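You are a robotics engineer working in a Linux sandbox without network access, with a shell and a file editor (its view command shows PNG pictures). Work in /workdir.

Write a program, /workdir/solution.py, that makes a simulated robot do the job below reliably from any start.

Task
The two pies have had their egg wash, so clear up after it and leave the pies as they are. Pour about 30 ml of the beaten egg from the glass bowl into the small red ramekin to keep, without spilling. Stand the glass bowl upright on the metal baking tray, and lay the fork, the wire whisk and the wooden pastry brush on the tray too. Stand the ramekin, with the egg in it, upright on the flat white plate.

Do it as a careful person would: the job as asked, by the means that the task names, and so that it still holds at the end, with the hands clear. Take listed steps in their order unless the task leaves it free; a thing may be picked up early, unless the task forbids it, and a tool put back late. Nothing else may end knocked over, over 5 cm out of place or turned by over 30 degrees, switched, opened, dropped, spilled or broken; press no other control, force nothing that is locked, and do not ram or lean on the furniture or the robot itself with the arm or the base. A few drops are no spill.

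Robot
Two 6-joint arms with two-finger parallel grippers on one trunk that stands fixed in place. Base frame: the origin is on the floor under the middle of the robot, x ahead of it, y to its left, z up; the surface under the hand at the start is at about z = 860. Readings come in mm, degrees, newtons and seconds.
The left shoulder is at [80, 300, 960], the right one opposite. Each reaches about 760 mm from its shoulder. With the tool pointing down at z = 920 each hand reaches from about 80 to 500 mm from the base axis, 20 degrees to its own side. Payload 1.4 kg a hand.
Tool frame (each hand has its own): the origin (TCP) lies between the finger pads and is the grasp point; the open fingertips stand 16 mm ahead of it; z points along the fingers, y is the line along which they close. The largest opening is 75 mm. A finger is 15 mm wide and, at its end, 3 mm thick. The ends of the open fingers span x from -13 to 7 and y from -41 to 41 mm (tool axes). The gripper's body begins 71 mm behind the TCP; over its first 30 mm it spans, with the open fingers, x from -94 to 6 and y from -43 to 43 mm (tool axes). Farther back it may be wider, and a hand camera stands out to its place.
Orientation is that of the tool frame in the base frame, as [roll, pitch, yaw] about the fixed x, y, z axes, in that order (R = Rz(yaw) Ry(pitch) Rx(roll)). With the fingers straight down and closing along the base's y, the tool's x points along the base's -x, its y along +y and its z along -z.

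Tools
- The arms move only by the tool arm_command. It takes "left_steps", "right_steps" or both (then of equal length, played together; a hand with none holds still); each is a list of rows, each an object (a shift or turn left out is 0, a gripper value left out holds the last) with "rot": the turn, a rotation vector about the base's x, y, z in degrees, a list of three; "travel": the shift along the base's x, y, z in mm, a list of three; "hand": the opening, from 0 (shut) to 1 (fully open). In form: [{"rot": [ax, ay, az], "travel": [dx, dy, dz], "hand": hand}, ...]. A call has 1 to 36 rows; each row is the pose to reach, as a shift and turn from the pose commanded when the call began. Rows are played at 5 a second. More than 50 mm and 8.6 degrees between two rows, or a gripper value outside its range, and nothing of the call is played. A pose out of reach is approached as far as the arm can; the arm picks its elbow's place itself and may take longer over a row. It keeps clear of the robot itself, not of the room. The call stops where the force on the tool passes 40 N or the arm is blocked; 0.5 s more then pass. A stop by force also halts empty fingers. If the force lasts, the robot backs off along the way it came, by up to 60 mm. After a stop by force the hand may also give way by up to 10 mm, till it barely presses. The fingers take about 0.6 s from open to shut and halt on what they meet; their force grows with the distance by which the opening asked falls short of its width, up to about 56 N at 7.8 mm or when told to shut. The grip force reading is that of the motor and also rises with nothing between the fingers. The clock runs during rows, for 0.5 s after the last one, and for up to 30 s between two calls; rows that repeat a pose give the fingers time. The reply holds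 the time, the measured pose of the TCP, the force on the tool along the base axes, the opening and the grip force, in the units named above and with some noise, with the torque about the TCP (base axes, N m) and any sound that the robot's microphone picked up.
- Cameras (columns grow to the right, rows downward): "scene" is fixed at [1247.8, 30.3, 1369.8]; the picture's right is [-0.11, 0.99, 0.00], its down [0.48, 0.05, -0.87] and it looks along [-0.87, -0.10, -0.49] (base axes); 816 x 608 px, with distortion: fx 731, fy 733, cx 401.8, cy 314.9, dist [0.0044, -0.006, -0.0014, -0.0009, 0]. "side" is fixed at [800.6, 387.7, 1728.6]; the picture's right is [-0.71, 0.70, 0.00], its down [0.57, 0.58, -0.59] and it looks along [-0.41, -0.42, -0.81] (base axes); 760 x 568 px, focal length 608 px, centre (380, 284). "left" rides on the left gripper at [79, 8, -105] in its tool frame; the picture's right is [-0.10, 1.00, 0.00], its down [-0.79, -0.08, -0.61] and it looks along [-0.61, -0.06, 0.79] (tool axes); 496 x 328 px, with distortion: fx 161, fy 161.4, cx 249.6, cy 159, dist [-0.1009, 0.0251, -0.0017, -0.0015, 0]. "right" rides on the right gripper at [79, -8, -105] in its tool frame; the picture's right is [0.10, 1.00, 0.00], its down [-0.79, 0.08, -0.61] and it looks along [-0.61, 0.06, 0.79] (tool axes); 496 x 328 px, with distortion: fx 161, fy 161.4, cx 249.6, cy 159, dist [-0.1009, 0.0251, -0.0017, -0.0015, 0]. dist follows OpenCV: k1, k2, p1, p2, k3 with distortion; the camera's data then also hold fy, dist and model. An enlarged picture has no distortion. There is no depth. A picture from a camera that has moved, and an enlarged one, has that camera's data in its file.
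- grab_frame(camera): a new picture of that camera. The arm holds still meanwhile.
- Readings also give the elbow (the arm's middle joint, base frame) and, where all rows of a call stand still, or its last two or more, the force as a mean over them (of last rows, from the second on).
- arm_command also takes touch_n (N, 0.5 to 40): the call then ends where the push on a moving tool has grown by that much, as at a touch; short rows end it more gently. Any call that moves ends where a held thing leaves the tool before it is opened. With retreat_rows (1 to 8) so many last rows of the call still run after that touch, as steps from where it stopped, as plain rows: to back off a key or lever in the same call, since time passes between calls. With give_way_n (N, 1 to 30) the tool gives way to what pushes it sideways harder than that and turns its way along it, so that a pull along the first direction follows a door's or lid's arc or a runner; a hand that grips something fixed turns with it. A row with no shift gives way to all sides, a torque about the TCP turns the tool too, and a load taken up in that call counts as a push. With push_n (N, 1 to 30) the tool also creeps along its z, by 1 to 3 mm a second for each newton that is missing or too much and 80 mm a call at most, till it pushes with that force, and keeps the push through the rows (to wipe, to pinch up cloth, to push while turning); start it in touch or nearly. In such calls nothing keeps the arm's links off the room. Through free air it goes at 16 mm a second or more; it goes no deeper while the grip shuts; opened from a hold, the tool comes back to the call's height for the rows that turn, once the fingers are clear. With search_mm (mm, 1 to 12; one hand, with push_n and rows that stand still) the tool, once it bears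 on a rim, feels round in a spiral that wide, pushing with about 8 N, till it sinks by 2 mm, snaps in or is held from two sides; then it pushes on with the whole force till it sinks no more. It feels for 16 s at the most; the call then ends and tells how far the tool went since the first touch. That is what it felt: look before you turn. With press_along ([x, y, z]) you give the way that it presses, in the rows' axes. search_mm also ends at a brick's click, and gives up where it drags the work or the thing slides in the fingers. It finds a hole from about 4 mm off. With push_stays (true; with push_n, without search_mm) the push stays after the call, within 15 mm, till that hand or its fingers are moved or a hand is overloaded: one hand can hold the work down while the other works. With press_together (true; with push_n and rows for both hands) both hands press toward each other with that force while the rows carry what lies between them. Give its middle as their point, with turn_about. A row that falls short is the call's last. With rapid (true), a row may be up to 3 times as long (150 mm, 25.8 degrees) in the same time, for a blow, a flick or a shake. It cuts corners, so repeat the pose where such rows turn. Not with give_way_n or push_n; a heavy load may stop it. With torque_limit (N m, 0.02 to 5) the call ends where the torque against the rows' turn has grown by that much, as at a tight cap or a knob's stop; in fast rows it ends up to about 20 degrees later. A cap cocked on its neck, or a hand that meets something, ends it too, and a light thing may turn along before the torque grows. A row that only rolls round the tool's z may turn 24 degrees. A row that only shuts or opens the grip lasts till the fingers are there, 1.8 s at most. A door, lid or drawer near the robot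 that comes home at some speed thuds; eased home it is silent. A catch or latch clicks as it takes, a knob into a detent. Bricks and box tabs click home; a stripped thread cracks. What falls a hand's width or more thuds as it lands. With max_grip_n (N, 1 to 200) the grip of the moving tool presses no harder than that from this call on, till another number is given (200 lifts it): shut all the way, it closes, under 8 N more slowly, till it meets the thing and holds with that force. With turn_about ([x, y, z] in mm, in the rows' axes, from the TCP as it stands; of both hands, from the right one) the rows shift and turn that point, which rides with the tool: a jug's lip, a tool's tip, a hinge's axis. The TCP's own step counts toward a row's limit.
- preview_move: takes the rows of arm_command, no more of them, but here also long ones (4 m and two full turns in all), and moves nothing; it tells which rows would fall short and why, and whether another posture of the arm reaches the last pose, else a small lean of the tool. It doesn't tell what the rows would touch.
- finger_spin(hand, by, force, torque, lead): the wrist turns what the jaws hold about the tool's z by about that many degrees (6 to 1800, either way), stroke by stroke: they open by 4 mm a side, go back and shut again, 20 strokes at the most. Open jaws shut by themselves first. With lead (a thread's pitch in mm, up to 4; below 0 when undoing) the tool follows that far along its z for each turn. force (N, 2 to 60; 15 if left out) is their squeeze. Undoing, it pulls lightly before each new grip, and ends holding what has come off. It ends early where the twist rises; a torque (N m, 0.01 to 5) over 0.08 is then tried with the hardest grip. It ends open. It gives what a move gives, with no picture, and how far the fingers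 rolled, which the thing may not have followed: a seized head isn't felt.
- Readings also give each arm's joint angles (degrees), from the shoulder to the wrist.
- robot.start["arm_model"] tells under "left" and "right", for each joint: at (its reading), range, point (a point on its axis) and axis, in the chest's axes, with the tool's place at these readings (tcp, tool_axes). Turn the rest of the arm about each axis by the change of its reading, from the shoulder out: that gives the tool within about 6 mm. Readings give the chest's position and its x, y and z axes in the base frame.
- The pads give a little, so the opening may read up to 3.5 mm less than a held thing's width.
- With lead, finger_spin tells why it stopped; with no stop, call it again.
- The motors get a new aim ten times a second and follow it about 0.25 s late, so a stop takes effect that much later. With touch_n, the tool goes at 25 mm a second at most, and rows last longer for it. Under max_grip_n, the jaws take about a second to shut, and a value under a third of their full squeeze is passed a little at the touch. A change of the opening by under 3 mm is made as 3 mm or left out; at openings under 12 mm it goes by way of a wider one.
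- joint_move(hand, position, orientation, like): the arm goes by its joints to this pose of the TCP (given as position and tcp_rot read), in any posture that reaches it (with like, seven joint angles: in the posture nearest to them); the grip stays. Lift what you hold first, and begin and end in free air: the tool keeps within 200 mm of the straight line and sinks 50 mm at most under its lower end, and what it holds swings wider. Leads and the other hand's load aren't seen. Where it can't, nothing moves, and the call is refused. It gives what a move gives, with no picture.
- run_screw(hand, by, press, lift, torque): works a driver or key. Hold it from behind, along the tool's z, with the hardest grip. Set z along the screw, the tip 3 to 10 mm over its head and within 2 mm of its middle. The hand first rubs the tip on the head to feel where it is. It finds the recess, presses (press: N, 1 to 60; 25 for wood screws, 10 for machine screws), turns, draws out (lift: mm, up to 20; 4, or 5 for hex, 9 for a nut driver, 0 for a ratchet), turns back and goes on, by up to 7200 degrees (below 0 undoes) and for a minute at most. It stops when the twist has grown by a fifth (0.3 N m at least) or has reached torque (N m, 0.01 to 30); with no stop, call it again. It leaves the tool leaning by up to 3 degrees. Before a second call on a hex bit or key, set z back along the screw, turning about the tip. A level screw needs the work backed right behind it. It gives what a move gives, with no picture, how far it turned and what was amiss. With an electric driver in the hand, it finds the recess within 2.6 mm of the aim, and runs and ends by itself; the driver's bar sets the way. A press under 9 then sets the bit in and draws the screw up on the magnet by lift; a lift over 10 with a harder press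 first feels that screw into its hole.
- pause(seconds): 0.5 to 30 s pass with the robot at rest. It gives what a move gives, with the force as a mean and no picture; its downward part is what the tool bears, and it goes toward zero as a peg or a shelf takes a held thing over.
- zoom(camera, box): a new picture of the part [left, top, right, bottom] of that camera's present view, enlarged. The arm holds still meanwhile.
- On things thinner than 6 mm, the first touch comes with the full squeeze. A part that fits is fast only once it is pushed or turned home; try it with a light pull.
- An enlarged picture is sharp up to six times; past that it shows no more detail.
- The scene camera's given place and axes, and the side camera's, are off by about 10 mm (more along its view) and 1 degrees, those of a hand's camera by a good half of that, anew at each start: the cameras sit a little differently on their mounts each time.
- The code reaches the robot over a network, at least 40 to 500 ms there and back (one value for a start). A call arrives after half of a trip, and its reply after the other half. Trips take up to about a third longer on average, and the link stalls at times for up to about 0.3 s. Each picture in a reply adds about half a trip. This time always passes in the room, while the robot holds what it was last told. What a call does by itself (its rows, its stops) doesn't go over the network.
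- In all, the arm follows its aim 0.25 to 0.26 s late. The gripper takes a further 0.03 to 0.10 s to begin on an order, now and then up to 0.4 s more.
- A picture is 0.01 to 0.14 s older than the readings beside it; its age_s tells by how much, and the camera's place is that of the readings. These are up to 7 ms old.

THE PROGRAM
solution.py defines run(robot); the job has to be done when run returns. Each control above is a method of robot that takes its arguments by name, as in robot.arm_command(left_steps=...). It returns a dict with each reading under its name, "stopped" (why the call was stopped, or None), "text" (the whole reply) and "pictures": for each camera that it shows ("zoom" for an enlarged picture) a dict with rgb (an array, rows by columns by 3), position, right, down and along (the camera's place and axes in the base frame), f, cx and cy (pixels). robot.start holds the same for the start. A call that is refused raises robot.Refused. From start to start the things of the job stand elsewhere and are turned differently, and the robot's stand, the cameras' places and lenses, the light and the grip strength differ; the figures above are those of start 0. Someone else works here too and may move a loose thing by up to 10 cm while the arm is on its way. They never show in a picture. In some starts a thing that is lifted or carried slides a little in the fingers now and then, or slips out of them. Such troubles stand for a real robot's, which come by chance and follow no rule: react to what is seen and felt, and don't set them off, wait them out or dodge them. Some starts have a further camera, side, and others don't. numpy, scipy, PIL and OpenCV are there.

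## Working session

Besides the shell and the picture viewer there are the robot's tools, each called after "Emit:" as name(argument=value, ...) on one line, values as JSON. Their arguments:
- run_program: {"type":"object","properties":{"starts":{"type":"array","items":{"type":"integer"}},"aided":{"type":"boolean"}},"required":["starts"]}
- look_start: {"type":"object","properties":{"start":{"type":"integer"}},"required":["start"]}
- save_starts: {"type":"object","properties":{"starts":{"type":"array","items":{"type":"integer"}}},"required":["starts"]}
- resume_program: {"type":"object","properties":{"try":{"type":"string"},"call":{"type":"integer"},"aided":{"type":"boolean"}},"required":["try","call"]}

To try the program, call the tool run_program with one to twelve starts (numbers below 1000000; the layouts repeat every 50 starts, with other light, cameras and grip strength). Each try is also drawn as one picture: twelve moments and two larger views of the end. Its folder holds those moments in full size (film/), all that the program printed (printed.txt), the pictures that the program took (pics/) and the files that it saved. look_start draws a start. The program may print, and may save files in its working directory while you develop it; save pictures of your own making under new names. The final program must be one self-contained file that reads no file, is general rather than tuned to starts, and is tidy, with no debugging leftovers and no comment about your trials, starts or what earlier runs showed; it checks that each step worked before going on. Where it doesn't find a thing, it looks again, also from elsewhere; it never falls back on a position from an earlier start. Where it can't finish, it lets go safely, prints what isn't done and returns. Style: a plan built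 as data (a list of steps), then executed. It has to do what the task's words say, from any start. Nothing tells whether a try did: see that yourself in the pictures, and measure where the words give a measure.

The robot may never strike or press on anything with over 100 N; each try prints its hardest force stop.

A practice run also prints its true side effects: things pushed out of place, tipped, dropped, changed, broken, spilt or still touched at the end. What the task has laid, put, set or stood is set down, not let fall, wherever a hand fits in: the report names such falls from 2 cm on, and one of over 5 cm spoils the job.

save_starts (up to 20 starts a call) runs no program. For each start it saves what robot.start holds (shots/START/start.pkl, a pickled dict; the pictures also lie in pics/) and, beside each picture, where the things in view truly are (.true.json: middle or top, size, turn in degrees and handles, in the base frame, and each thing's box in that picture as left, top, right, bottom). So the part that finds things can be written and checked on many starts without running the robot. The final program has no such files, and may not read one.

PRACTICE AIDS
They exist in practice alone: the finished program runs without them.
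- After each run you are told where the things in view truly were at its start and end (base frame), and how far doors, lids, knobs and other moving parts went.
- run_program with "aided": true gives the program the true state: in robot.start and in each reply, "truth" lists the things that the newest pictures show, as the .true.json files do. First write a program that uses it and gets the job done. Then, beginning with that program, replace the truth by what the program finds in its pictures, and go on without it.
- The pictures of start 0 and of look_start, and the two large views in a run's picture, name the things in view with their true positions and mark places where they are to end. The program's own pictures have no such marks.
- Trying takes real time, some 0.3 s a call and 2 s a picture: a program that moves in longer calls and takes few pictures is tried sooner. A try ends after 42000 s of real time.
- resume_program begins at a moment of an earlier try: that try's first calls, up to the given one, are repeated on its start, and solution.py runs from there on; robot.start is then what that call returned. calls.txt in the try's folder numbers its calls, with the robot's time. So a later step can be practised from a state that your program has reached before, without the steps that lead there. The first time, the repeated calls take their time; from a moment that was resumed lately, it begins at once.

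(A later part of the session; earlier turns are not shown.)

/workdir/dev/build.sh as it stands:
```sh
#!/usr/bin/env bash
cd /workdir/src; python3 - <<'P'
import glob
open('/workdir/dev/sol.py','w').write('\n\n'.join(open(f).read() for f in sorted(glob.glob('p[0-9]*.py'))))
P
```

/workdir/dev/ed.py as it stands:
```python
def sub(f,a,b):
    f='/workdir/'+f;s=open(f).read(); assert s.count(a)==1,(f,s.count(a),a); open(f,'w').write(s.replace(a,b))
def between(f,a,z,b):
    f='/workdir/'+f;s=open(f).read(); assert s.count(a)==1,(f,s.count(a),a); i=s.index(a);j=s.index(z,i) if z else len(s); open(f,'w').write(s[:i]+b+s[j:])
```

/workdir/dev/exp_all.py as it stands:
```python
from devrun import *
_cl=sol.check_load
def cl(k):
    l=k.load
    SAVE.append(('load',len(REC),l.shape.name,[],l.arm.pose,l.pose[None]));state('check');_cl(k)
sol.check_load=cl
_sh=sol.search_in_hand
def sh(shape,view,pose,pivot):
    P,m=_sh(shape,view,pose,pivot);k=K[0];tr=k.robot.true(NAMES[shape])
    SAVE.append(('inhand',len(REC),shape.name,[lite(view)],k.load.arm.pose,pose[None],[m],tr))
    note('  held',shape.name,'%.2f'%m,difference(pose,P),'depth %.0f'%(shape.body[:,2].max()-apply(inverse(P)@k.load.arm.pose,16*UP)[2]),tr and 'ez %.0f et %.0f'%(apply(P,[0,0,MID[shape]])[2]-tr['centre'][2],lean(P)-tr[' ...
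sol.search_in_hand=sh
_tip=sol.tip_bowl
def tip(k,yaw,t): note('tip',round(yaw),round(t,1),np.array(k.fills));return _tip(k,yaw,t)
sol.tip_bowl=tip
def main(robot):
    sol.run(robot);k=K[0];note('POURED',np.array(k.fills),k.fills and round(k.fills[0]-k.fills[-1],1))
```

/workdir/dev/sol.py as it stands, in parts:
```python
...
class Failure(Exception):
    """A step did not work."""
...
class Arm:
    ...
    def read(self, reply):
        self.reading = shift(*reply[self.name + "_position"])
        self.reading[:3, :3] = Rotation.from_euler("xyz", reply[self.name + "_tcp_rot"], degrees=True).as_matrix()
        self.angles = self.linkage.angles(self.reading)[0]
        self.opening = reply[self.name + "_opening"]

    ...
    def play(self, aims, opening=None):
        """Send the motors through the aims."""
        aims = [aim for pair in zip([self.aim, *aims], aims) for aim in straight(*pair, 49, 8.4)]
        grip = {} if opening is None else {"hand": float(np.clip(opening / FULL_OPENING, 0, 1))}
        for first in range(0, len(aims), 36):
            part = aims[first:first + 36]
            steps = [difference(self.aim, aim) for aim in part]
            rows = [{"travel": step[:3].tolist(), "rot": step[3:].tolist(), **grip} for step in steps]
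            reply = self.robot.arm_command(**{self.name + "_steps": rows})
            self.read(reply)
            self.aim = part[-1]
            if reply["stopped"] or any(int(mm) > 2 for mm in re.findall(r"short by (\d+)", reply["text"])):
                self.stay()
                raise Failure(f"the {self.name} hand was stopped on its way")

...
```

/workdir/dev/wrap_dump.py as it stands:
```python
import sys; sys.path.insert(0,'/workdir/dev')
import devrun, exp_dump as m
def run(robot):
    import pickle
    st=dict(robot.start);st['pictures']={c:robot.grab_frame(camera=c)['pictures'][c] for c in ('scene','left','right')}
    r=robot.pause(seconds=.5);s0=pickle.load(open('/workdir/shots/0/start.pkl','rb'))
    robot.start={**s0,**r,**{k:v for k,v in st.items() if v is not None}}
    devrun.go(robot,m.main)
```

View /workdir/view/g.jpg

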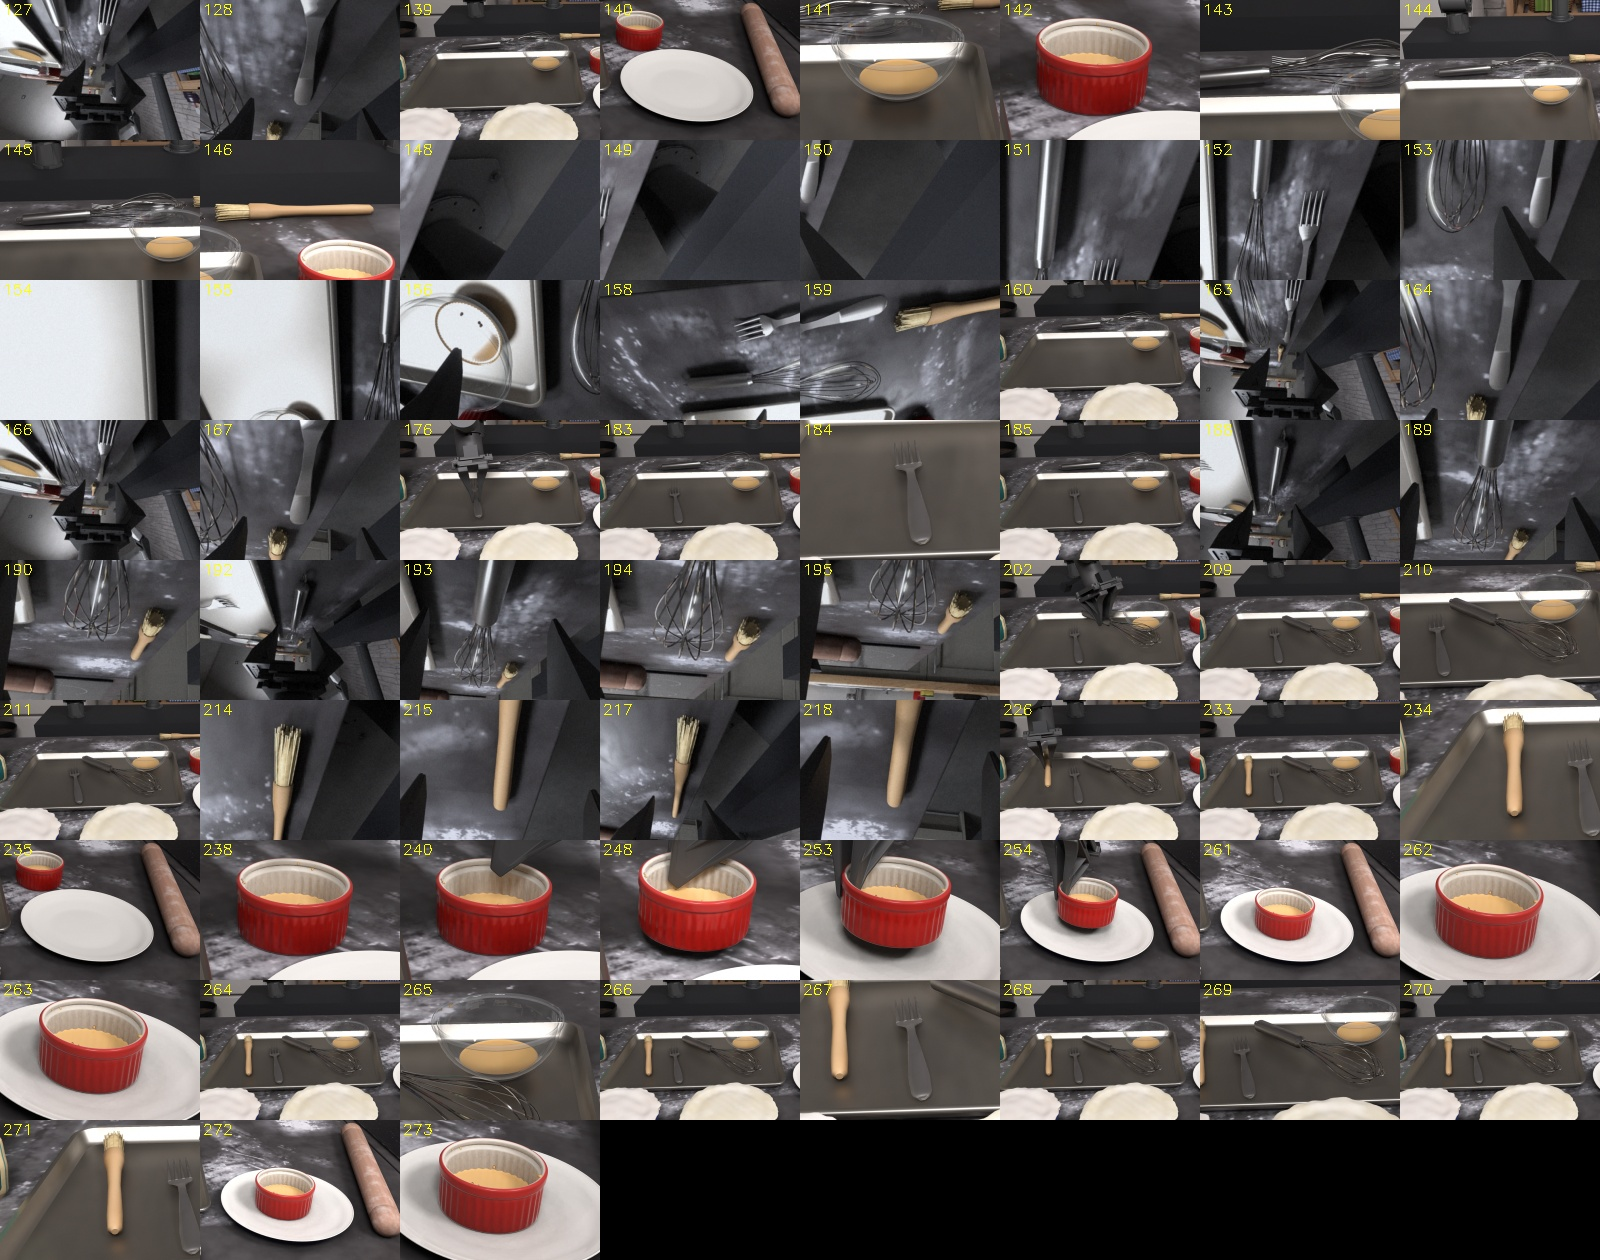

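```bash
cd /workdir && python3 - <<'E'
import sys;sys.path.insert(0,'dev')
from ed import *
import glob
f=[g for g in glob.glob('src/*.py') if 'was stopped on its way' in open(g).read()][0]
sub(f,'''raise Failure(f"the {self.name} hand was stopped on its way")''','''raise Failure(f"the {self.name} hand was stopped on its way ({reply['stopped'] or 'out of reach'})")''')
E
bash dev/build.sh; cp dev/sol.py solution.py; cp solution.py final_v4.py; python3 -m py_compile solution.py && awk 'length>120' solution.py | wc -l; grep -nE "open\(|pickle|truth|start [0-9]|debug|TODO" solution.py; python3 -m pyflakes solution.py 2>&1 | head
```

```text
0
python3.13: No module named pyflakes
```

Emit:
run_program(starts=[95,96,207,225,244,241,224,237,202,215,218,209])

```text
start 95: the simulator could not run this start; take another

start 96: the simulator could not run this start; take another

start 207: the simulator could not run this start; take another

start 225: the program ran to its end; ended at 373 s after 234 calls; force stops 0; side effects: none; picture: runs/031_start225/film.png
truly, at the start (base frame, mm): glass bowl middle [421.0, 217.0, 887.0], turned 90.0 degrees; ramekin middle [542.0, 132.0, 883.0], turned -2.0 degrees; baking sheet top [580.0, -150.0, 864.0], turned 90.0 degrees; fork middle [306.0, -101.0, 866.0], turned -91.0 degrees; whisk middle [368.0, -189.0, 887.0], turned 89.0 degrees; pastry brush middle [321.0, 101.0, 869.0], turned -87.0 degrees; side plate middle [700.0, 160.0, 870.0], turned 90.0 degrees; flour bag middle [577.0, -421.0, 946.0], turned 134.0 degrees; baking tray middle [580.0, -150.0, 869.0], turned 90.0 degrees; dough ball middle [538.0, -533.0, 884.0]; rolling pin middle [609.0, 330.0, 881.0], turned -15.0 degrees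; pastry trimmings middle [662.0, -506.0, 876.0]; meat pie middle [820.0, -270.0, 881.0], turned 90.0 degrees
truly, at the end (base frame, mm): glass bowl middle [525.0, -34.0, 891.0], turned 60.0 degrees; ramekin middle [693.0, 161.0, 889.0], turned 61.0 degrees; baking sheet top [580.0, -150.0, 864.0], turned 90.0 degrees; fork middle [510.0, -214.0, 870.0], turned -104.0 degrees; whisk middle [627.0, -173.0, 891.0], turned 74.0 degrees; pastry brush middle [568.0, -193.0, 873.0], turned -105.0 degrees; side plate middle [700.0, 160.0, 870.0], turned 90.0 degrees; flour bag middle [577.0, -421.0, 946.0], turned 134.0 degrees
Poured 31 ml of egg.

start 244: the program ran to its end; ended at 503 s after 282 calls; force stops 0; side effects: none; picture: runs/031_start244/film.png
truly, at the start (base frame, mm): glass bowl middle [471.0, 217.0, 887.0], turned 90.0 degrees; ramekin middle [580.0, 120.0, 883.0], turned 90.0 degrees; baking sheet top [630.0, -150.0, 864.0], turned 90.0 degrees; fork middle [370.0, -135.0, 866.0], turned 90.0 degrees; whisk middle [441.0, -113.0, 887.0], turned -89.0 degrees; pastry brush middle [371.0, 101.0, 869.0], turned -87.0 degrees; side plate middle [750.0, 160.0, 870.0], turned 90.0 degrees; flour bag middle [627.0, -421.0, 946.0], turned 134.0 degrees; baking tray middle [630.0, -150.0, 869.0], turned 90.0 degrees; dough ball middle [588.0, -533.0, 884.0]; rolling pin middle [659.0, 330.0, 881.0], turned -15.0 degrees; pastry trimmings middle [712.0, -506.0, 876.0]
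truly, at the end (base frame, mm): glass bowl middle [580.0, -32.0, 891.0], turned 73.0 degrees; ramekin middle [740.0, 161.0, 889.0], turned 143.0 degrees; baking sheet top [630.0, -150.0, 864.0], turned 90.0 degrees; fork middle [615.0, -214.0, 870.0], turned -92.0 degrees; whisk middle [677.0, -173.0, 889.0], turned 89.0 degrees; pastry brush middle [564.0, -213.0, 873.0], turned 90.0 degrees; side plate middle [750.0, 160.0, 870.0], turned 90.0 degrees
Poured 32 ml of egg.

start 241: the program ran to its end; ended at 493 s after 289 calls; force stops 0; side effects: none; picture: runs/031_start241/film.png
truly, at the start (base frame, mm): glass bowl middle [430.0, 218.0, 887.0], turned -179.0 degrees; ramekin middle [550.0, 27.0, 883.0], turned -108.0 degrees; baking sheet top [680.0, -250.0, 864.0], turned 90.0 degrees; fork middle [403.0, -270.0, 866.0], turned -97.0 degrees; whisk middle [492.0, -272.0, 887.0], turned 89.0 degrees; pastry brush middle [421.0, 1.0, 869.0], turned -87.0 degrees; side plate middle [800.0, 60.0, 870.0], turned 90.0 degrees; baking tray middle [680.0, -250.0, 869.0], turned 90.0 degrees; rolling pin middle [709.0, 230.0, 881.0], turned -15.0 degrees; flour bag middle [677.0, -521.0, 946.0], turned 134.0 degrees
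truly, at the end (base frame, mm): glass bowl middle [632.0, -133.0, 891.0], turned 169.0 degrees; ramekin middle [761.0, 74.0, 893.0], turned -134.0 degrees; baking sheet top [680.0, -250.0, 864.0], turned 90.0 degrees; fork middle [612.0, -307.0, 870.0], turned 75.0 degrees; whisk middle [716.0, -217.0, 889.0], turned 74.0 degrees; pastry brush middle [669.0, -390.0, 873.0], turned -165.0 degrees; side plate middle [800.0, 60.0, 870.0], turned 90.0 degrees
Poured 31 ml of egg.

start 224: the program ran to its end; ended at 487 s after 279 calls; force stops 0; side effects: none; picture: runs/031_start224/film.png
truly, at the start (base frame, mm): glass bowl middle [471.0, 217.0, 887.0], turned 90.0 degrees; ramekin middle [580.0, 120.0, 883.0], turned 90.0 degrees; baking sheet top [630.0, -150.0, 864.0], turned 90.0 degrees; fork middle [382.0, -172.0, 866.0], turned 92.0 degrees; whisk middle [440.0, -150.0, 887.0], turned 90.0 degrees; pastry brush middle [371.0, 101.0, 869.0], turned -87.0 degrees; side plate middle [750.0, 160.0, 870.0], turned 90.0 degrees; flour bag middle [627.0, -421.0, 946.0], turned 134.0 degrees; baking tray middle [630.0, -150.0, 869.0], turned 90.0 degrees; dough ball middle [588.0, -533.0, 884.0]; rolling pin middle [659.0, 330.0, 881.0], turned -15.0 degrees; pastry trimmings middle [712.0, -506.0, 876.0]
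truly, at the end (base frame, mm): glass bowl middle [612.0, -51.0, 891.0], turned 90.0 degrees; ramekin middle [734.0, 169.0, 889.0], turned 147.0 degrees; baking sheet top [630.0, -150.0, 864.0], turned 90.0 degrees; fork middle [644.0, -302.0, 870.0], turned 0.0 degrees; whisk middle [679.0, -147.0, 889.0], turned 73.0 degrees; pastry brush middle [617.0, -190.0, 873.0], turned -120.0 degrees; side plate middle [750.0, 160.0, 870.0], turned 90.0 degrees
Poured 31 ml of egg.

start 237: the simulator could not run this start; take another

start 202: the program ran to its end; ended at 417 s after 246 calls; force stops 0; side effects: none; picture: runs/031_start202/film.png
truly, at the start (base frame, mm): glass bowl middle [391.0, 293.0, 887.0], turned 176.0 degrees; ramekin middle [508.0, 135.0, 883.0], turned -26.0 degrees; baking sheet top [620.0, -152.0, 864.0], turned -89.0 degrees; fork middle [352.0, -92.0, 866.0], turned -90.0 degrees; whisk middle [440.0, -150.0, 887.0], turned 90.0 degrees; pastry brush middle [371.0, 101.0, 869.0], turned -87.0 degrees; side plate middle [750.0, 160.0, 870.0], turned 90.0 degrees; rolling pin middle [659.0, 330.0, 881.0], turned -15.0 degrees; flour bag middle [627.0, -421.0, 946.0], turned 134.0 degrees; baking tray middle [620.0, -152.0, 869.0], turned -89.0 degrees; dough ball middle [588.0, -533.0, 884.0]; frying pan middle [721.0, 645.0, 903.0], turned 70.0 degrees; pastry trimmings middle [712.0, -506.0, 876.0]
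truly, at the end (base frame, mm): glass bowl middle [562.0, -49.0, 891.0], turned 160.0 degrees; ramekin middle [747.0, 150.0, 889.0], turned -58.0 degrees; baking sheet top [620.0, -152.0, 864.0], turned -89.0 degrees; fork middle [625.0, -225.0, 870.0], turned -165.0 degrees; whisk middle [618.0, -117.0, 891.0], turned 44.0 degrees; pastry brush middle [634.0, -268.0, 873.0], turned -165.0 degrees; side plate middle [750.0, 160.0, 870.0], turned 90.0 degrees
Poured 30 ml of egg.

start 215: the program ran to its end; ended at 395 s after 230 calls; force stops 0; side effects: none; picture: runs/031_start215/film.png
truly, at the start (base frame, mm): glass bowl middle [421.0, 217.0, 887.0], turned 90.0 degrees; ramekin middle [530.0, 120.0, 883.0], turned 90.0 degrees; baking sheet top [580.0, -150.0, 864.0], turned 90.0 degrees; fork middle [318.0, -96.0, 866.0], turned 79.0 degrees; whisk middle [390.0, -150.0, 887.0], turned 90.0 degrees; pastry brush middle [321.0, 101.0, 869.0], turned -87.0 degrees; side plate middle [700.0, 160.0, 870.0], turned 90.0 degrees; flour bag middle [577.0, -421.0, 946.0], turned 134.0 degrees; rolling pin middle [609.0, 330.0, 881.0], turned -15.0 degrees; baking tray middle [580.0, -150.0, 869.0], turned 90.0 degrees; dough ball middle [538.0, -533.0, 884.0]; pastry trimmings middle [662.0, -506.0, 876.0]
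truly, at the end (base frame, mm): glass bowl middle [526.0, -39.0, 891.0], turned 62.0 degrees; ramekin middle [700.0, 166.0, 889.0], turned 140.0 degrees; baking sheet top [580.0, -150.0, 864.0], turned 90.0 degrees; fork middle [567.0, -291.0, 870.0], turned -1.0 degrees; whisk middle [628.0, -129.0, 891.0], turned 73.0 degrees; pastry brush middle [552.0, -166.0, 873.0], turned -120.0 degrees; side plate middle [700.0, 160.0, 870.0], turned 90.0 degrees; flour bag middle [577.0, -421.0, 946.0], turned 134.0 degrees
Poured 30 ml of egg.

start 218: the program ran to its end; ended at 407 s after 236 calls; force stops 0; side effects: none; picture: runs/031_start218/film.png
truly, at the start (base frame, mm): glass bowl middle [471.0, 217.0, 887.0], turned 90.0 degrees; ramekin middle [580.0, 120.0, 883.0], turned 90.0 degrees; baking sheet top [630.0, -150.0, 864.0], turned 90.0 degrees; fork middle [352.0, -151.0, 866.0], turned 90.0 degrees; whisk middle [432.0, -97.0, 887.0], turned -90.0 degrees; pastry brush middle [371.0, 101.0, 869.0], turned -87.0 degrees; side plate middle [750.0, 160.0, 870.0], turned 90.0 degrees; flour bag middle [627.0, -421.0, 946.0], turned 134.0 degrees; baking tray middle [630.0, -150.0, 869.0], turned 90.0 degrees; dough ball middle [588.0, -533.0, 884.0]; rolling pin middle [659.0, 330.0, 881.0], turned -15.0 degrees; pastry trimmings middle [712.0, -506.0, 876.0]
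truly, at the end (base frame, mm): glass bowl middle [578.0, -40.0, 891.0], turned 58.0 degrees; ramekin middle [740.0, 164.0, 889.0], turned 153.0 degrees; baking sheet top [630.0, -150.0, 864.0], turned 90.0 degrees; fork middle [618.0, -218.0, 870.0], turned -92.0 degrees; whisk middle [680.0, -171.0, 889.0], turned 88.0 degrees; pastry brush middle [569.0, -217.0, 873.0], turned 89.0 degrees; side plate middle [750.0, 160.0, 870.0], turned 90.0 degrees
Poured 28 ml of egg.

start 209: the program ran to its end; ended at 456 s after 245 calls; force stops 0; side effects: none; picture: runs/031_start209/film.png
truly, at the start (base frame, mm): glass bowl middle [346.0, 287.0, 887.0], turned -175.0 degrees; ramekin middle [530.0, 120.0, 883.0], turned 90.0 degrees; baking sheet top [580.0, -150.0, 864.0], turned 90.0 degrees; fork middle [320.0, -135.0, 866.0], turned 90.0 degrees; whisk middle [393.0, -139.0, 887.0], turned -90.0 degrees; pastry brush middle [321.0, 101.0, 869.0], turned -87.0 degrees; side plate middle [700.0, 160.0, 870.0], turned 90.0 degrees; rolling pin middle [609.0, 330.0, 881.0], turned -15.0 degrees; flour bag middle [577.0, -421.0, 946.0], turned 134.0 degrees; baking tray middle [580.0, -150.0, 869.0], turned 90.0 degrees; dough ball middle [538.0, -533.0, 884.0]; frying pan middle [671.0, 645.0, 903.0], turned 70.0 degrees; pastry trimmings middle [662.0, -506.0, 876.0]
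truly, at the end (base frame, mm): glass bowl middle [523.0, -38.0, 891.0], turned -134.0 degrees; ramekin middle [694.0, 166.0, 889.0], turned 150.0 degrees; baking sheet top [580.0, -150.0, 864.0], turned 90.0 degrees; fork middle [512.0, -207.0, 870.0], turned -90.0 degrees; whisk middle [630.0, -128.0, 889.0], turned 89.0 degrees; pastry brush middle [581.0, -214.0, 873.0], turned 90.0 degrees; side plate middle [700.0, 160.0, 870.0], turned 90.0 degrees; flour bag middle [577.0, -421.0, 946.0], turned 134.0 degrees; dough ball middle [538.0, -533.0, 884.0]
Poured 30 ml of egg.
```

Emit:
run_program(starts=[257,307,287,303,310,313,326,340])

```text
start 257: the program ran to its end; ended at 413 s after 240 calls; force stops 0; side effects: none; picture: runs/032_start257/film.png
truly, at the start (base frame, mm): glass bowl middle [389.0, 262.0, 887.0], turned -18.0 degrees; ramekin middle [580.0, 70.0, 883.0], turned 90.0 degrees; baking sheet top [630.0, -200.0, 864.0], turned 90.0 degrees; fork middle [373.0, -197.0, 866.0], turned -96.0 degrees; whisk middle [440.0, -200.0, 887.0], turned 90.0 degrees; pastry brush middle [371.0, 51.0, 869.0], turned -87.0 degrees; side plate middle [750.0, 110.0, 870.0], turned 90.0 degrees; baking tray middle [630.0, -200.0, 869.0], turned 90.0 degrees; rolling pin middle [659.0, 280.0, 881.0], turned -15.0 degrees; flour bag middle [627.0, -471.0, 946.0], turned 134.0 degrees; dough ball middle [588.0, -583.0, 884.0]; pastry trimmings middle [712.0, -556.0, 876.0]; frying pan middle [721.0, 595.0, 903.0], turned 70.0 degrees
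truly, at the end (base frame, mm): glass bowl middle [570.0, -90.0, 891.0], turned -46.0 degrees; ramekin middle [729.0, 107.0, 889.0], turned 142.0 degrees; baking sheet top [630.0, -200.0, 864.0], turned 90.0 degrees; fork middle [561.0, -255.0, 870.0], turned -105.0 degrees; whisk middle [648.0, -199.0, 891.0], turned 74.0 degrees; pastry brush middle [708.0, -257.0, 873.0], turned -105.0 degrees; side plate middle [750.0, 110.0, 870.0], turned 90.0 degrees
Poured 32 ml of egg.

start 307: the simulator could not run this start; take another

start 287: the program ran to its end; ended at 413 s after 261 calls; force stops 0; side effects: none; picture: runs/032_start287/film.png
truly, at the start (base frame, mm): glass bowl middle [400.0, 242.0, 887.0], turned -81.0 degrees; ramekin middle [473.0, 65.0, 883.0], turned 8.0 degrees; baking sheet top [630.0, -200.0, 864.0], turned 90.0 degrees; fork middle [368.0, -219.0, 866.0], turned 93.0 degrees; whisk middle [440.0, -200.0, 887.0], turned 90.0 degrees; pastry brush middle [371.0, 51.0, 869.0], turned -87.0 degrees; side plate middle [750.0, 110.0, 870.0], turned 90.0 degrees; baking tray middle [630.0, -200.0, 869.0], turned 90.0 degrees; rolling pin middle [659.0, 280.0, 881.0], turned -15.0 degrees; flour bag middle [627.0, -471.0, 946.0], turned 134.0 degrees; dough ball middle [588.0, -583.0, 884.0]; frying pan middle [721.0, 595.0, 903.0], turned 70.0 degrees; pastry trimmings middle [712.0, -556.0, 876.0]
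truly, at the end (base frame, mm): glass bowl middle [572.0, -106.0, 891.0], turned -81.0 degrees; ramekin middle [739.0, 113.0, 889.0], turned -13.0 degrees; baking sheet top [630.0, -200.0, 864.0], turned 90.0 degrees; fork middle [643.0, -171.0, 870.0], turned 76.0 degrees; whisk middle [681.0, -222.0, 889.0], turned 74.0 degrees; pastry brush middle [582.0, -276.0, 873.0], turned 119.0 degrees; side plate middle [750.0, 110.0, 870.0], turned 90.0 degrees
Poured 31 ml of egg.

start 303: the program ran to its end; ended at 404 s after 273 calls; force stops 0; side effects: none; picture: runs/032_start303/film.png
truly, at the start (base frame, mm): glass bowl middle [421.0, 217.0, 887.0], turned 90.0 degrees; ramekin middle [538.0, 143.0, 883.0], turned 4.0 degrees; baking sheet top [580.0, -150.0, 864.0], turned 90.0 degrees; fork middle [320.0, -135.0, 866.0], turned 90.0 degrees; whisk middle [382.0, -177.0, 887.0], turned -87.0 degrees; pastry brush middle [321.0, 101.0, 869.0], turned -87.0 degrees; side plate middle [700.0, 160.0, 870.0], turned 90.0 degrees; flour bag middle [577.0, -421.0, 946.0], turned 134.0 degrees; rolling pin middle [609.0, 330.0, 881.0], turned -15.0 degrees; baking tray middle [580.0, -150.0, 869.0], turned 90.0 degrees; dough ball middle [538.0, -533.0, 884.0]; pastry trimmings middle [662.0, -506.0, 876.0]
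truly, at the end (base frame, mm): glass bowl middle [525.0, -42.0, 891.0], turned 132.0 degrees; ramekin middle [695.0, 163.0, 889.0], turned 8.0 degrees; baking sheet top [580.0, -150.0, 864.0], turned 90.0 degrees; fork middle [525.0, -236.0, 870.0], turned -61.0 degrees; whisk middle [645.0, -172.0, 889.0], turned 88.0 degrees; pastry brush middle [587.0, -220.0, 873.0], turned 104.0 degrees; side plate middle [700.0, 160.0, 870.0], turned 90.0 degrees; flour bag middle [577.0, -421.0, 946.0], turned 134.0 degrees
Poured 30 ml of egg.

start 310: the program ran to its end; ended at 413 s after 241 calls; force stops 0; side effects: none; picture: runs/032_start310/film.png
truly, at the start (base frame, mm): glass bowl middle [407.0, 192.0, 887.0], turned -90.0 degrees; ramekin middle [529.0, 139.0, 883.0], turned 92.0 degrees; baking sheet top [580.0, -150.0, 864.0], turned 90.0 degrees; fork middle [312.0, -156.0, 866.0], turned -105.0 degrees; whisk middle [390.0, -150.0, 887.0], turned 90.0 degrees; pastry brush middle [321.0, 101.0, 869.0], turned -87.0 degrees; side plate middle [700.0, 160.0, 870.0], turned 90.0 degrees; flour bag middle [577.0, -421.0, 946.0], turned 134.0 degrees; rolling pin middle [609.0, 330.0, 881.0], turned -15.0 degrees; baking tray middle [580.0, -150.0, 869.0], turned 90.0 degrees; dough ball middle [538.0, -533.0, 884.0]; pastry trimmings middle [662.0, -506.0, 876.0]
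truly, at the end (base frame, mm): glass bowl middle [523.0, -55.0, 891.0], turned -121.0 degrees; ramekin middle [698.0, 162.0, 889.0], turned 64.0 degrees; baking sheet top [580.0, -150.0, 864.0], turned 90.0 degrees; fork middle [497.0, -222.0, 870.0], turned 91.0 degrees; whisk middle [592.0, -139.0, 891.0], turned 59.0 degrees; pastry brush middle [608.0, -237.0, 873.0], turned -135.0 degrees; side plate middle [700.0, 160.0, 870.0], turned 90.0 degrees; flour bag middle [577.0, -421.0, 946.0], turned 134.0 degrees
truly, parts that move: hob power key slides from 0 (shut) to 2 (open) mm: -0 at the start, -0 to -0 on the way, -0 at the end
Poured 29 ml of egg.

start 313: the program ran to its end; ended at 370 s after 237 calls; force stops 0; side effects: none; picture: runs/032_start313/film.png
truly, at the start (base frame, mm): glass bowl middle [421.0, 217.0, 887.0], turned 90.0 degrees; ramekin middle [530.0, 120.0, 883.0], turned 90.0 degrees; baking sheet top [580.0, -150.0, 864.0], turned 90.0 degrees; fork middle [320.0, -135.0, 866.0], turned 90.0 degrees; whisk middle [387.0, -174.0, 887.0], turned 92.0 degrees; pastry brush middle [321.0, 101.0, 869.0], turned -87.0 degrees; side plate middle [700.0, 160.0, 870.0], turned 90.0 degrees; flour bag middle [577.0, -421.0, 946.0], turned 134.0 degrees; rolling pin middle [609.0, 330.0, 881.0], turned -15.0 degrees; baking tray middle [580.0, -150.0, 869.0], turned 90.0 degrees; dough ball middle [538.0, -533.0, 884.0]; pastry trimmings middle [662.0, -506.0, 876.0]
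truly, at the end (base frame, mm): glass bowl middle [532.0, -38.0, 891.0], turned 59.0 degrees; ramekin middle [688.0, 174.0, 889.0], turned 90.0 degrees; baking sheet top [580.0, -150.0, 864.0], turned 90.0 degrees; fork middle [596.0, -292.0, 870.0], turned 0.0 degrees; whisk middle [626.0, -129.0, 891.0], turned 73.0 degrees; pastry brush middle [538.0, -183.0, 873.0], turned -119.0 degrees; side plate middle [700.0, 160.0, 870.0], turned 90.0 degrees; flour bag middle [577.0, -421.0, 946.0], turned 134.0 degrees
Poured 30 ml of egg.

start 326: the program ran to its end; ended at 451 s after 239 calls; force stops 0; side effects: none; picture: runs/032_start326/film.png
truly, at the start (base frame, mm): glass bowl middle [421.0, 217.0, 887.0], turned 90.0 degrees; ramekin middle [530.0, 120.0, 883.0], turned 90.0 degrees; baking sheet top [580.0, -150.0, 864.0], turned 90.0 degrees; fork middle [320.0, -135.0, 866.0], turned 90.0 degrees; whisk middle [396.0, -129.0, 887.0], turned -90.0 degrees; pastry brush middle [321.0, 101.0, 869.0], turned -87.0 degrees; side plate middle [700.0, 160.0, 870.0], turned 90.0 degrees; flour bag middle [577.0, -421.0, 946.0], turned 134.0 degrees; rolling pin middle [609.0, 330.0, 881.0], turned -15.0 degrees; baking tray middle [580.0, -150.0, 869.0], turned 90.0 degrees; dough ball middle [538.0, -533.0, 884.0]; pastry trimmings middle [662.0, -506.0, 876.0]
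truly, at the end (base frame, mm): glass bowl middle [522.0, -36.0, 891.0], turned 60.0 degrees; ramekin middle [694.0, 158.0, 889.0], turned 150.0 degrees; baking sheet top [580.0, -150.0, 864.0], turned 90.0 degrees; fork middle [522.0, -229.0, 870.0], turned -60.0 degrees; whisk middle [642.0, -145.0, 889.0], turned 88.0 degrees; pastry brush middle [596.0, -171.0, 873.0], turned -90.0 degrees; side plate middle [700.0, 160.0, 870.0], turned 90.0 degrees; flour bag middle [577.0, -421.0, 946.0], turned 134.0 degrees
Poured 31 ml of egg.

start 340: the program ran to its end; ended at 391 s after 241 calls; force stops 0; side effects: none; picture: runs/032_start340/film.png
truly, at the start (base frame, mm): glass bowl middle [385.0, 265.0, 887.0], turned -32.0 degrees; ramekin middle [470.0, 74.0, 883.0], turned -16.0 degrees; baking sheet top [630.0, -200.0, 864.0], turned 90.0 degrees; fork middle [361.0, -166.0, 866.0], turned 81.0 degrees; whisk middle [439.0, -143.0, 887.0], turned -94.0 degrees; pastry brush middle [371.0, 51.0, 869.0], turned -87.0 degrees; side plate middle [750.0, 110.0, 870.0], turned 90.0 degrees; rolling pin middle [659.0, 280.0, 881.0], turned -15.0 degrees; baking tray middle [630.0, -200.0, 869.0], turned 90.0 degrees; flour bag middle [627.0, -471.0, 946.0], turned 134.0 degrees; dough ball middle [588.0, -583.0, 884.0]
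truly, at the end (base frame, mm): glass bowl middle [571.0, -92.0, 891.0], turned -49.0 degrees; ramekin middle [725.0, 118.0, 889.0], turned -58.0 degrees; baking sheet top [630.0, -200.0, 864.0], turned 90.0 degrees; fork middle [573.0, -283.0, 870.0], turned -61.0 degrees; whisk middle [678.0, -183.0, 889.0], turned 88.0 degrees; pastry brush middle [617.0, -252.0, 873.0], turned 105.0 degrees; side plate middle [750.0, 110.0, 870.0], turned 90.0 degrees
Poured 31 ml of egg.
```

```bash
cd /workdir && python3 dev/t_final.py 031 032
```

```text
031_start202 53.9 -> 24.7 = 29.2 ml in 2 portions Poured 30 ml of egg. 
031_start209 59.5 -> 27.1 = 32.4 ml in 2 portions Poured 30 ml of egg. 
031_start215 47.9 -> 20.8 = 27.0 ml in 2 portions Poured 30 ml of egg. 
031_start218 47.6 -> 18.9 = 28.8 ml in 2 portions Poured 28 ml of egg. 
031_start224 49.7 -> 16.9 = 32.8 ml in 2 portions Poured 31 ml of egg. 
031_start225 48.5 -> 15.6 = 32.9 ml in 2 portions Poured 31 ml of egg. 
031_start241 52.7 -> 22.6 = 30.1 ml in 2 portions Poured 31 ml of egg. 
031_start244 58.3 -> 25.6 = 32.8 ml in 2 portions Poured 32 ml of egg. 
032_start257 61.0 -> 14.8 = 46.2 ml in 2 portions Poured 32 ml of egg. 
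032_start287 46.6 -> 16.2 = 30.4 ml in 2 portions Poured 31 ml of egg. 
032_start303 49.5 -> 18.3 = 31.2 ml in 2 portions Poured 30 ml of egg. 
032_start310 54.5 -> 23.7 = 30.8 ml in 2 portions Poured 29 ml of egg. 
032_start313 53.6 -> 18.1 = 35.5 ml in 2 portions Poured 30 ml of egg. 
032_start326 49.3 -> 17.4 = 31.8 ml in 2 portions Poured 31 ml of egg. 
032_start340 41.3 -> 11.1 = 30.2 ml in 2 portions Poured 31 ml of egg. 
```

View /workdir/view/m.jpg

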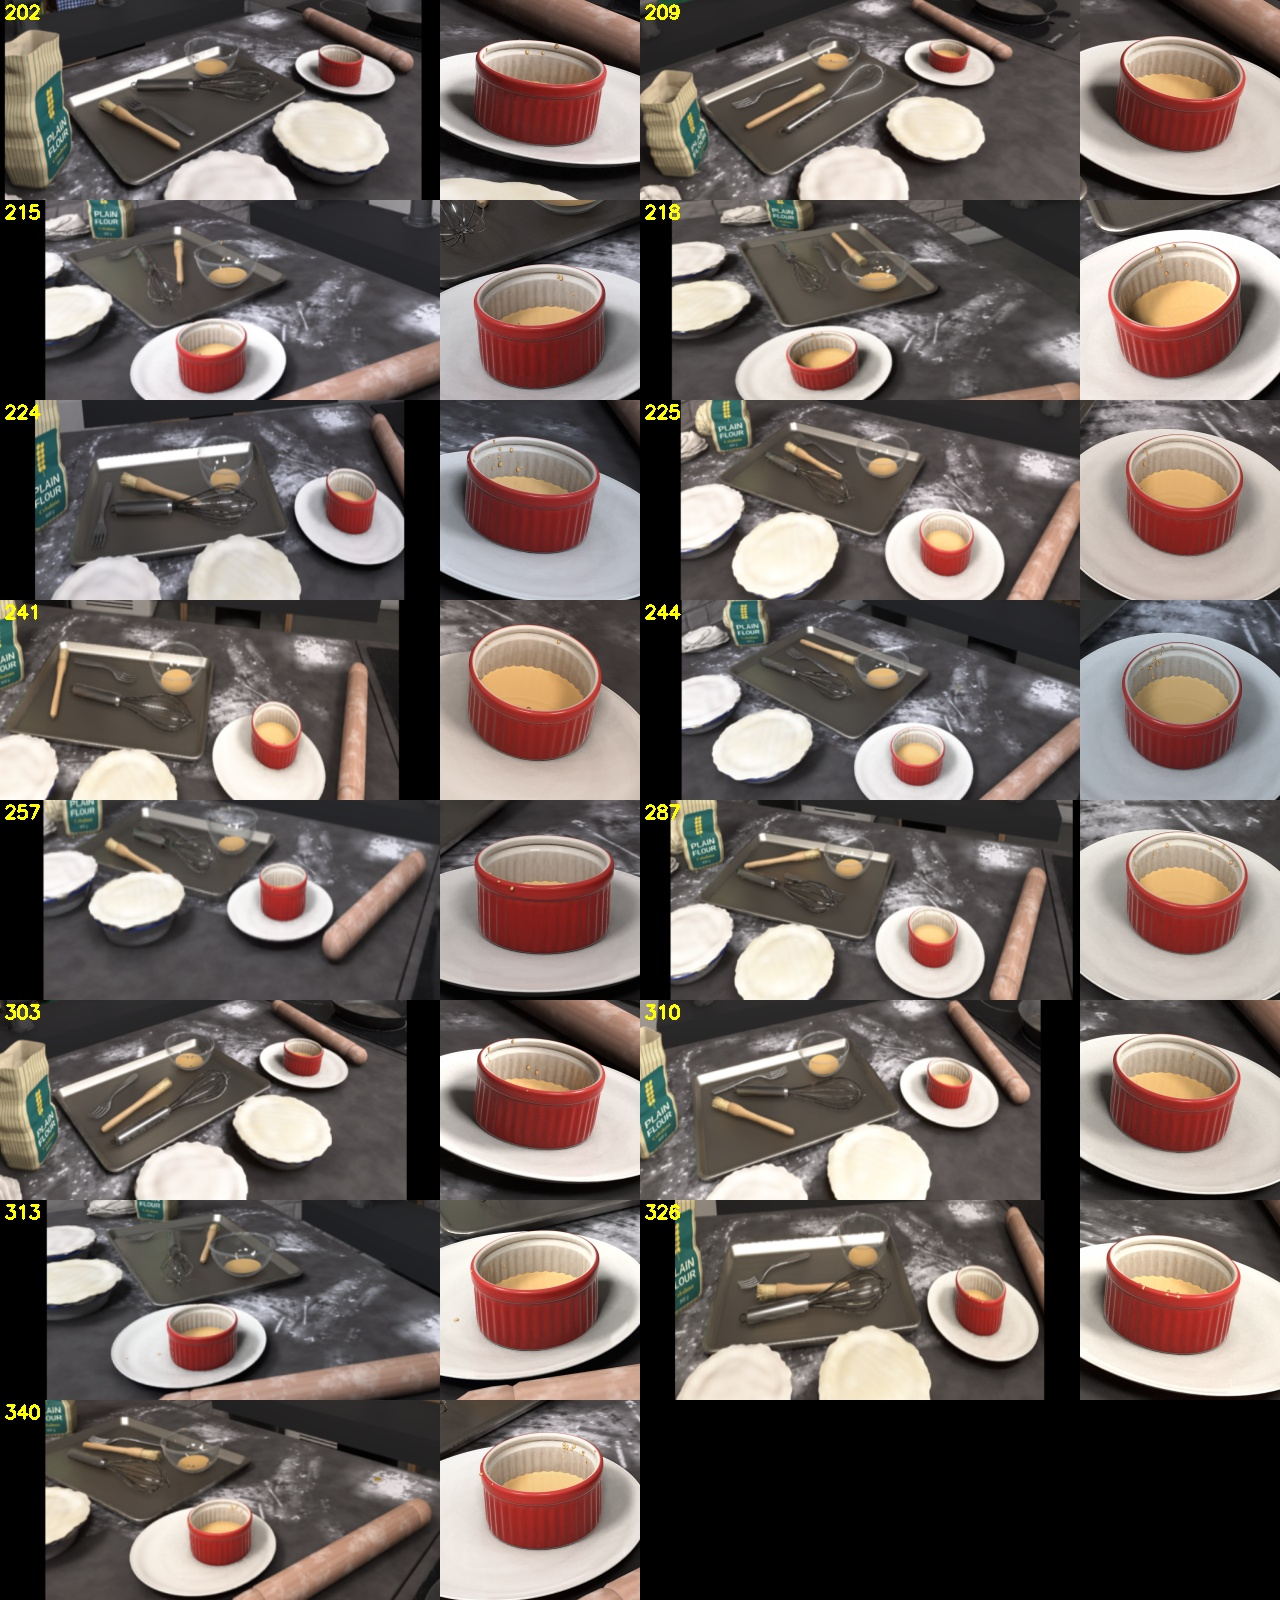

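```bash
cd /workdir && cat dev/exp_dump.py; cp dev/wrap_dump.py solution.py; python3 - <<'E'
import cv2,numpy as np,glob
d='runs/032_start340'
a=cv2.imread(d+'/pics/000_left.png');b=cv2.imread(d+'/pics/000_scene.png');f=sorted(glob.glob(d+'/film/*'));c=cv2.imread(f[-1])
z=[cv2.imread(g) for g in sorted(glob.glob(d+'/pics/*zoom.png'))[:4]]
r=lambda i:cv2.resize(i,(700,520))
cv2.imwrite('view/m.jpg',np.vstack([np.hstack([r(b),r(c)]),np.hstack([r(a),r(z[2])])]))
E
```

```text
from exp_all import *
def main(robot):
    k=Kitchen(robot);k.calibrate();v=k.scene.look()
    for s in (TRAY,PLATE,RAMEKIN): k.recognise(s,[v],k.spots(s,*WORK_AREA))
    sol.pick_up(k,RAMEKIN,lambda:sol.choose_transfer(k,RAMEKIN,PLATE))
    l=k.load;a=l.arm
    k.travel(a,shift(-220,40,130)@a.goal,speed=20,spin=6)
    q=a.angles+np.c_[np.zeros((8000,3)),np.random.default_rng(0).uniform(-130,130,(8000,3))]
    ok=((q>a.linkage.limits[:,0]+12)&(q<a.linkage.limits[:,1]-12)).all(1);q=q[ok]
    T=a.linkage.true_tool(q,a.calibration);P=T@inverse(l.hold)
    ok=(lean(P)>112)&(P[:,2,3]>1000)&(a.room(T)>5);i=np.flatnonzero(ok)[(np.abs(q-a.angles)@[1,1,1,1,2,1])[ok].argmin()]
    a.follow(a.joint_way(a.goal,T[i]),15,3);a.rest(12);print('lean',round(lean(l.pose)),a.opening)
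```

View /workdir/view/m.jpg

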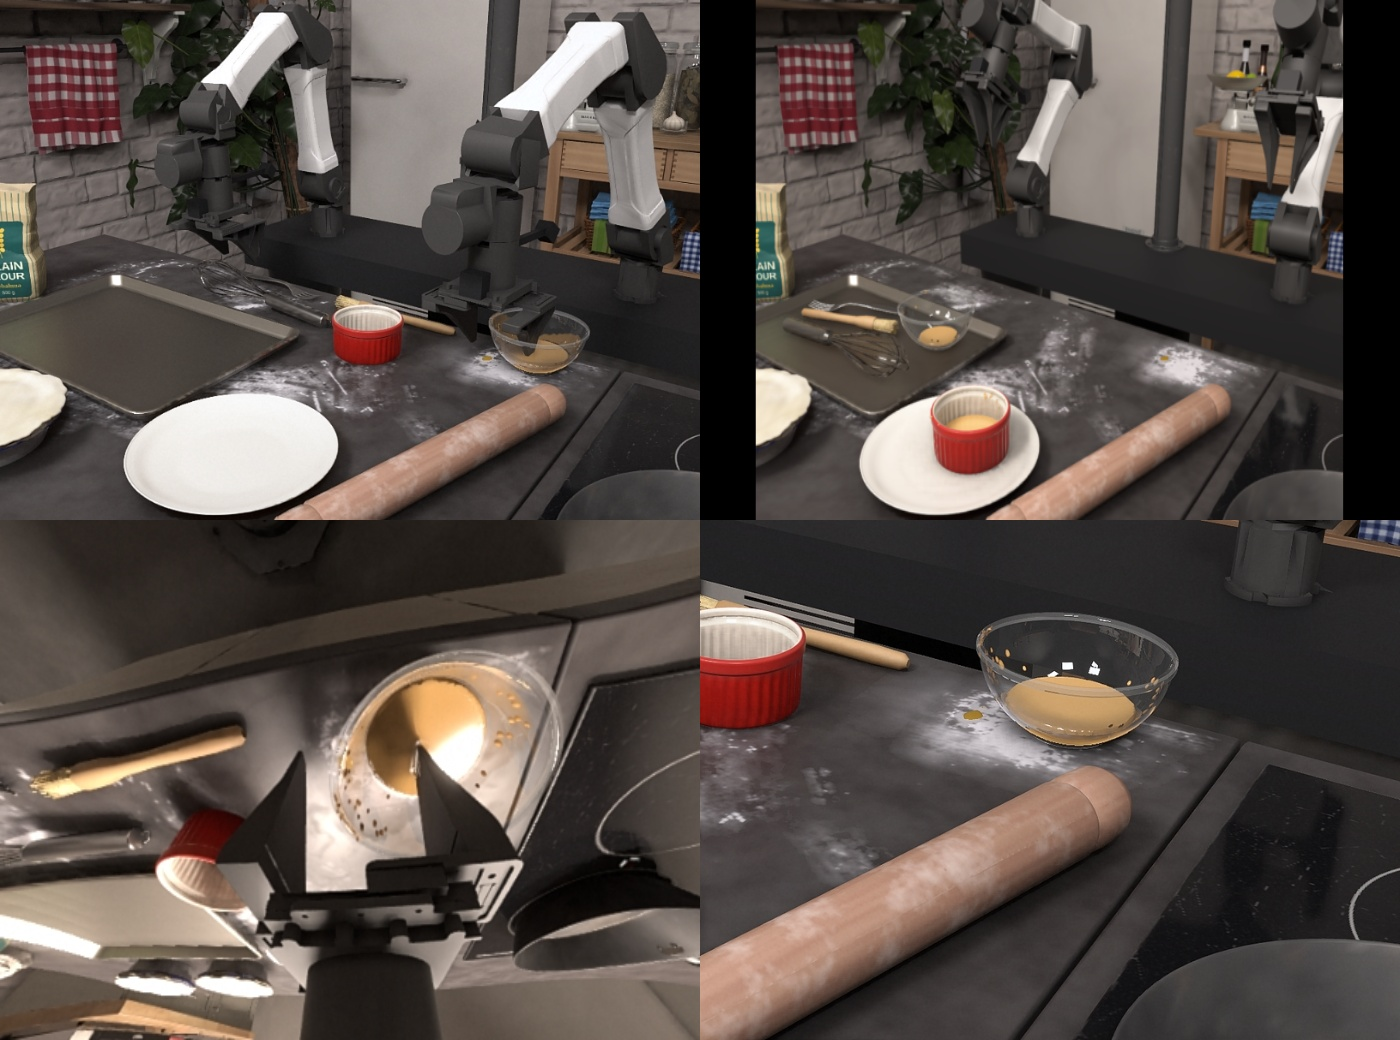

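Emit:
resume_program(try="032_start257", call=240, aided=true)

```text
start 257: the program ran to its end; ended at 547 s after 71 calls; force stops 0; side effects: ramekin tipped; spilled 31 ml or g; ramekin is still touched; something was spilt; picture: runs/033_start257/film.png
truly, at the start (base frame, mm): glass bowl middle [389.0, 262.0, 887.0], turned -18.0 degrees; ramekin middle [580.0, 70.0, 883.0], turned 90.0 degrees; baking sheet top [630.0, -200.0, 864.0], turned 90.0 degrees; fork middle [373.0, -197.0, 866.0], turned -96.0 degrees; whisk middle [440.0, -200.0, 887.0], turned 90.0 degrees; pastry brush middle [371.0, 51.0, 869.0], turned -87.0 degrees; side plate middle [750.0, 110.0, 870.0], turned 90.0 degrees; baking tray middle [630.0, -200.0, 869.0], turned 90.0 degrees; rolling pin middle [659.0, 280.0, 881.0], turned -15.0 degrees; flour bag middle [627.0, -471.0, 946.0], turned 134.0 degrees; dough ball middle [588.0, -583.0, 884.0]; pastry trimmings middle [712.0, -556.0, 876.0]; frying pan middle [721.0, 595.0, 903.0], turned 70.0 degrees
truly, at the end (base frame, mm): glass bowl middle [570.0, -90.0, 891.0], turned -46.0 degrees; ramekin middle [471.0, 155.0, 1452.0], turned -84.0 degrees; baking sheet top [630.0, -200.0, 864.0], turned 90.0 degrees; fork middle [561.0, -255.0, 870.0], turned -105.0 degrees; whisk middle [648.0, -199.0, 891.0], turned 74.0 degrees; pastry brush middle [708.0, -257.0, 873.0], turned -105.0 degrees; side plate middle [750.0, 110.0, 870.0], turned 90.0 degrees
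truly, parts that move: hob power key slides from 0 (shut) to 2 (open) mm: -0 at the start, -0 to -0 on the way, -0 at the end
lean 120 7.4
```

Emit:
resume_program(try="032_start313", call=237, aided=true)

```text
start 313: the program ran to its end; ended at 492 s after 71 calls; force stops 0; side effects: ramekin tipped; spilled 29 ml or g; ramekin is still touched; something was spilt; picture: runs/034_start313/film.png
truly, at the start (base frame, mm): glass bowl middle [421.0, 217.0, 887.0], turned 90.0 degrees; ramekin middle [530.0, 120.0, 883.0], turned 90.0 degrees; baking sheet top [580.0, -150.0, 864.0], turned 90.0 degrees; fork middle [320.0, -135.0, 866.0], turned 90.0 degrees; whisk middle [387.0, -174.0, 887.0], turned 92.0 degrees; pastry brush middle [321.0, 101.0, 869.0], turned -87.0 degrees; side plate middle [700.0, 160.0, 870.0], turned 90.0 degrees; flour bag middle [577.0, -421.0, 946.0], turned 134.0 degrees; rolling pin middle [609.0, 330.0, 881.0], turned -15.0 degrees; baking tray middle [580.0, -150.0, 869.0], turned 90.0 degrees; dough ball middle [538.0, -533.0, 884.0]; pastry trimmings middle [662.0, -506.0, 876.0]
truly, at the end (base frame, mm): glass bowl middle [532.0, -38.0, 891.0], turned 59.0 degrees; ramekin middle [426.0, 215.0, 1466.0], turned 81.0 degrees; baking sheet top [580.0, -150.0, 864.0], turned 90.0 degrees; fork middle [596.0, -292.0, 870.0], turned 0.0 degrees; whisk middle [626.0, -129.0, 891.0], turned 73.0 degrees; pastry brush middle [538.0, -183.0, 873.0], turned -119.0 degrees; side plate middle [700.0, 160.0, 870.0], turned 90.0 degrees; flour bag middle [577.0, -421.0, 946.0], turned 134.0 degrees; dough ball middle [538.0, -533.0, 884.0]
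lean 114 9.2
```

```bash
cd /workdir && cp final_v4.py solution.py && cmp solution.py runs/032_start340/solution.py && echo restored
```

```text
restored
```

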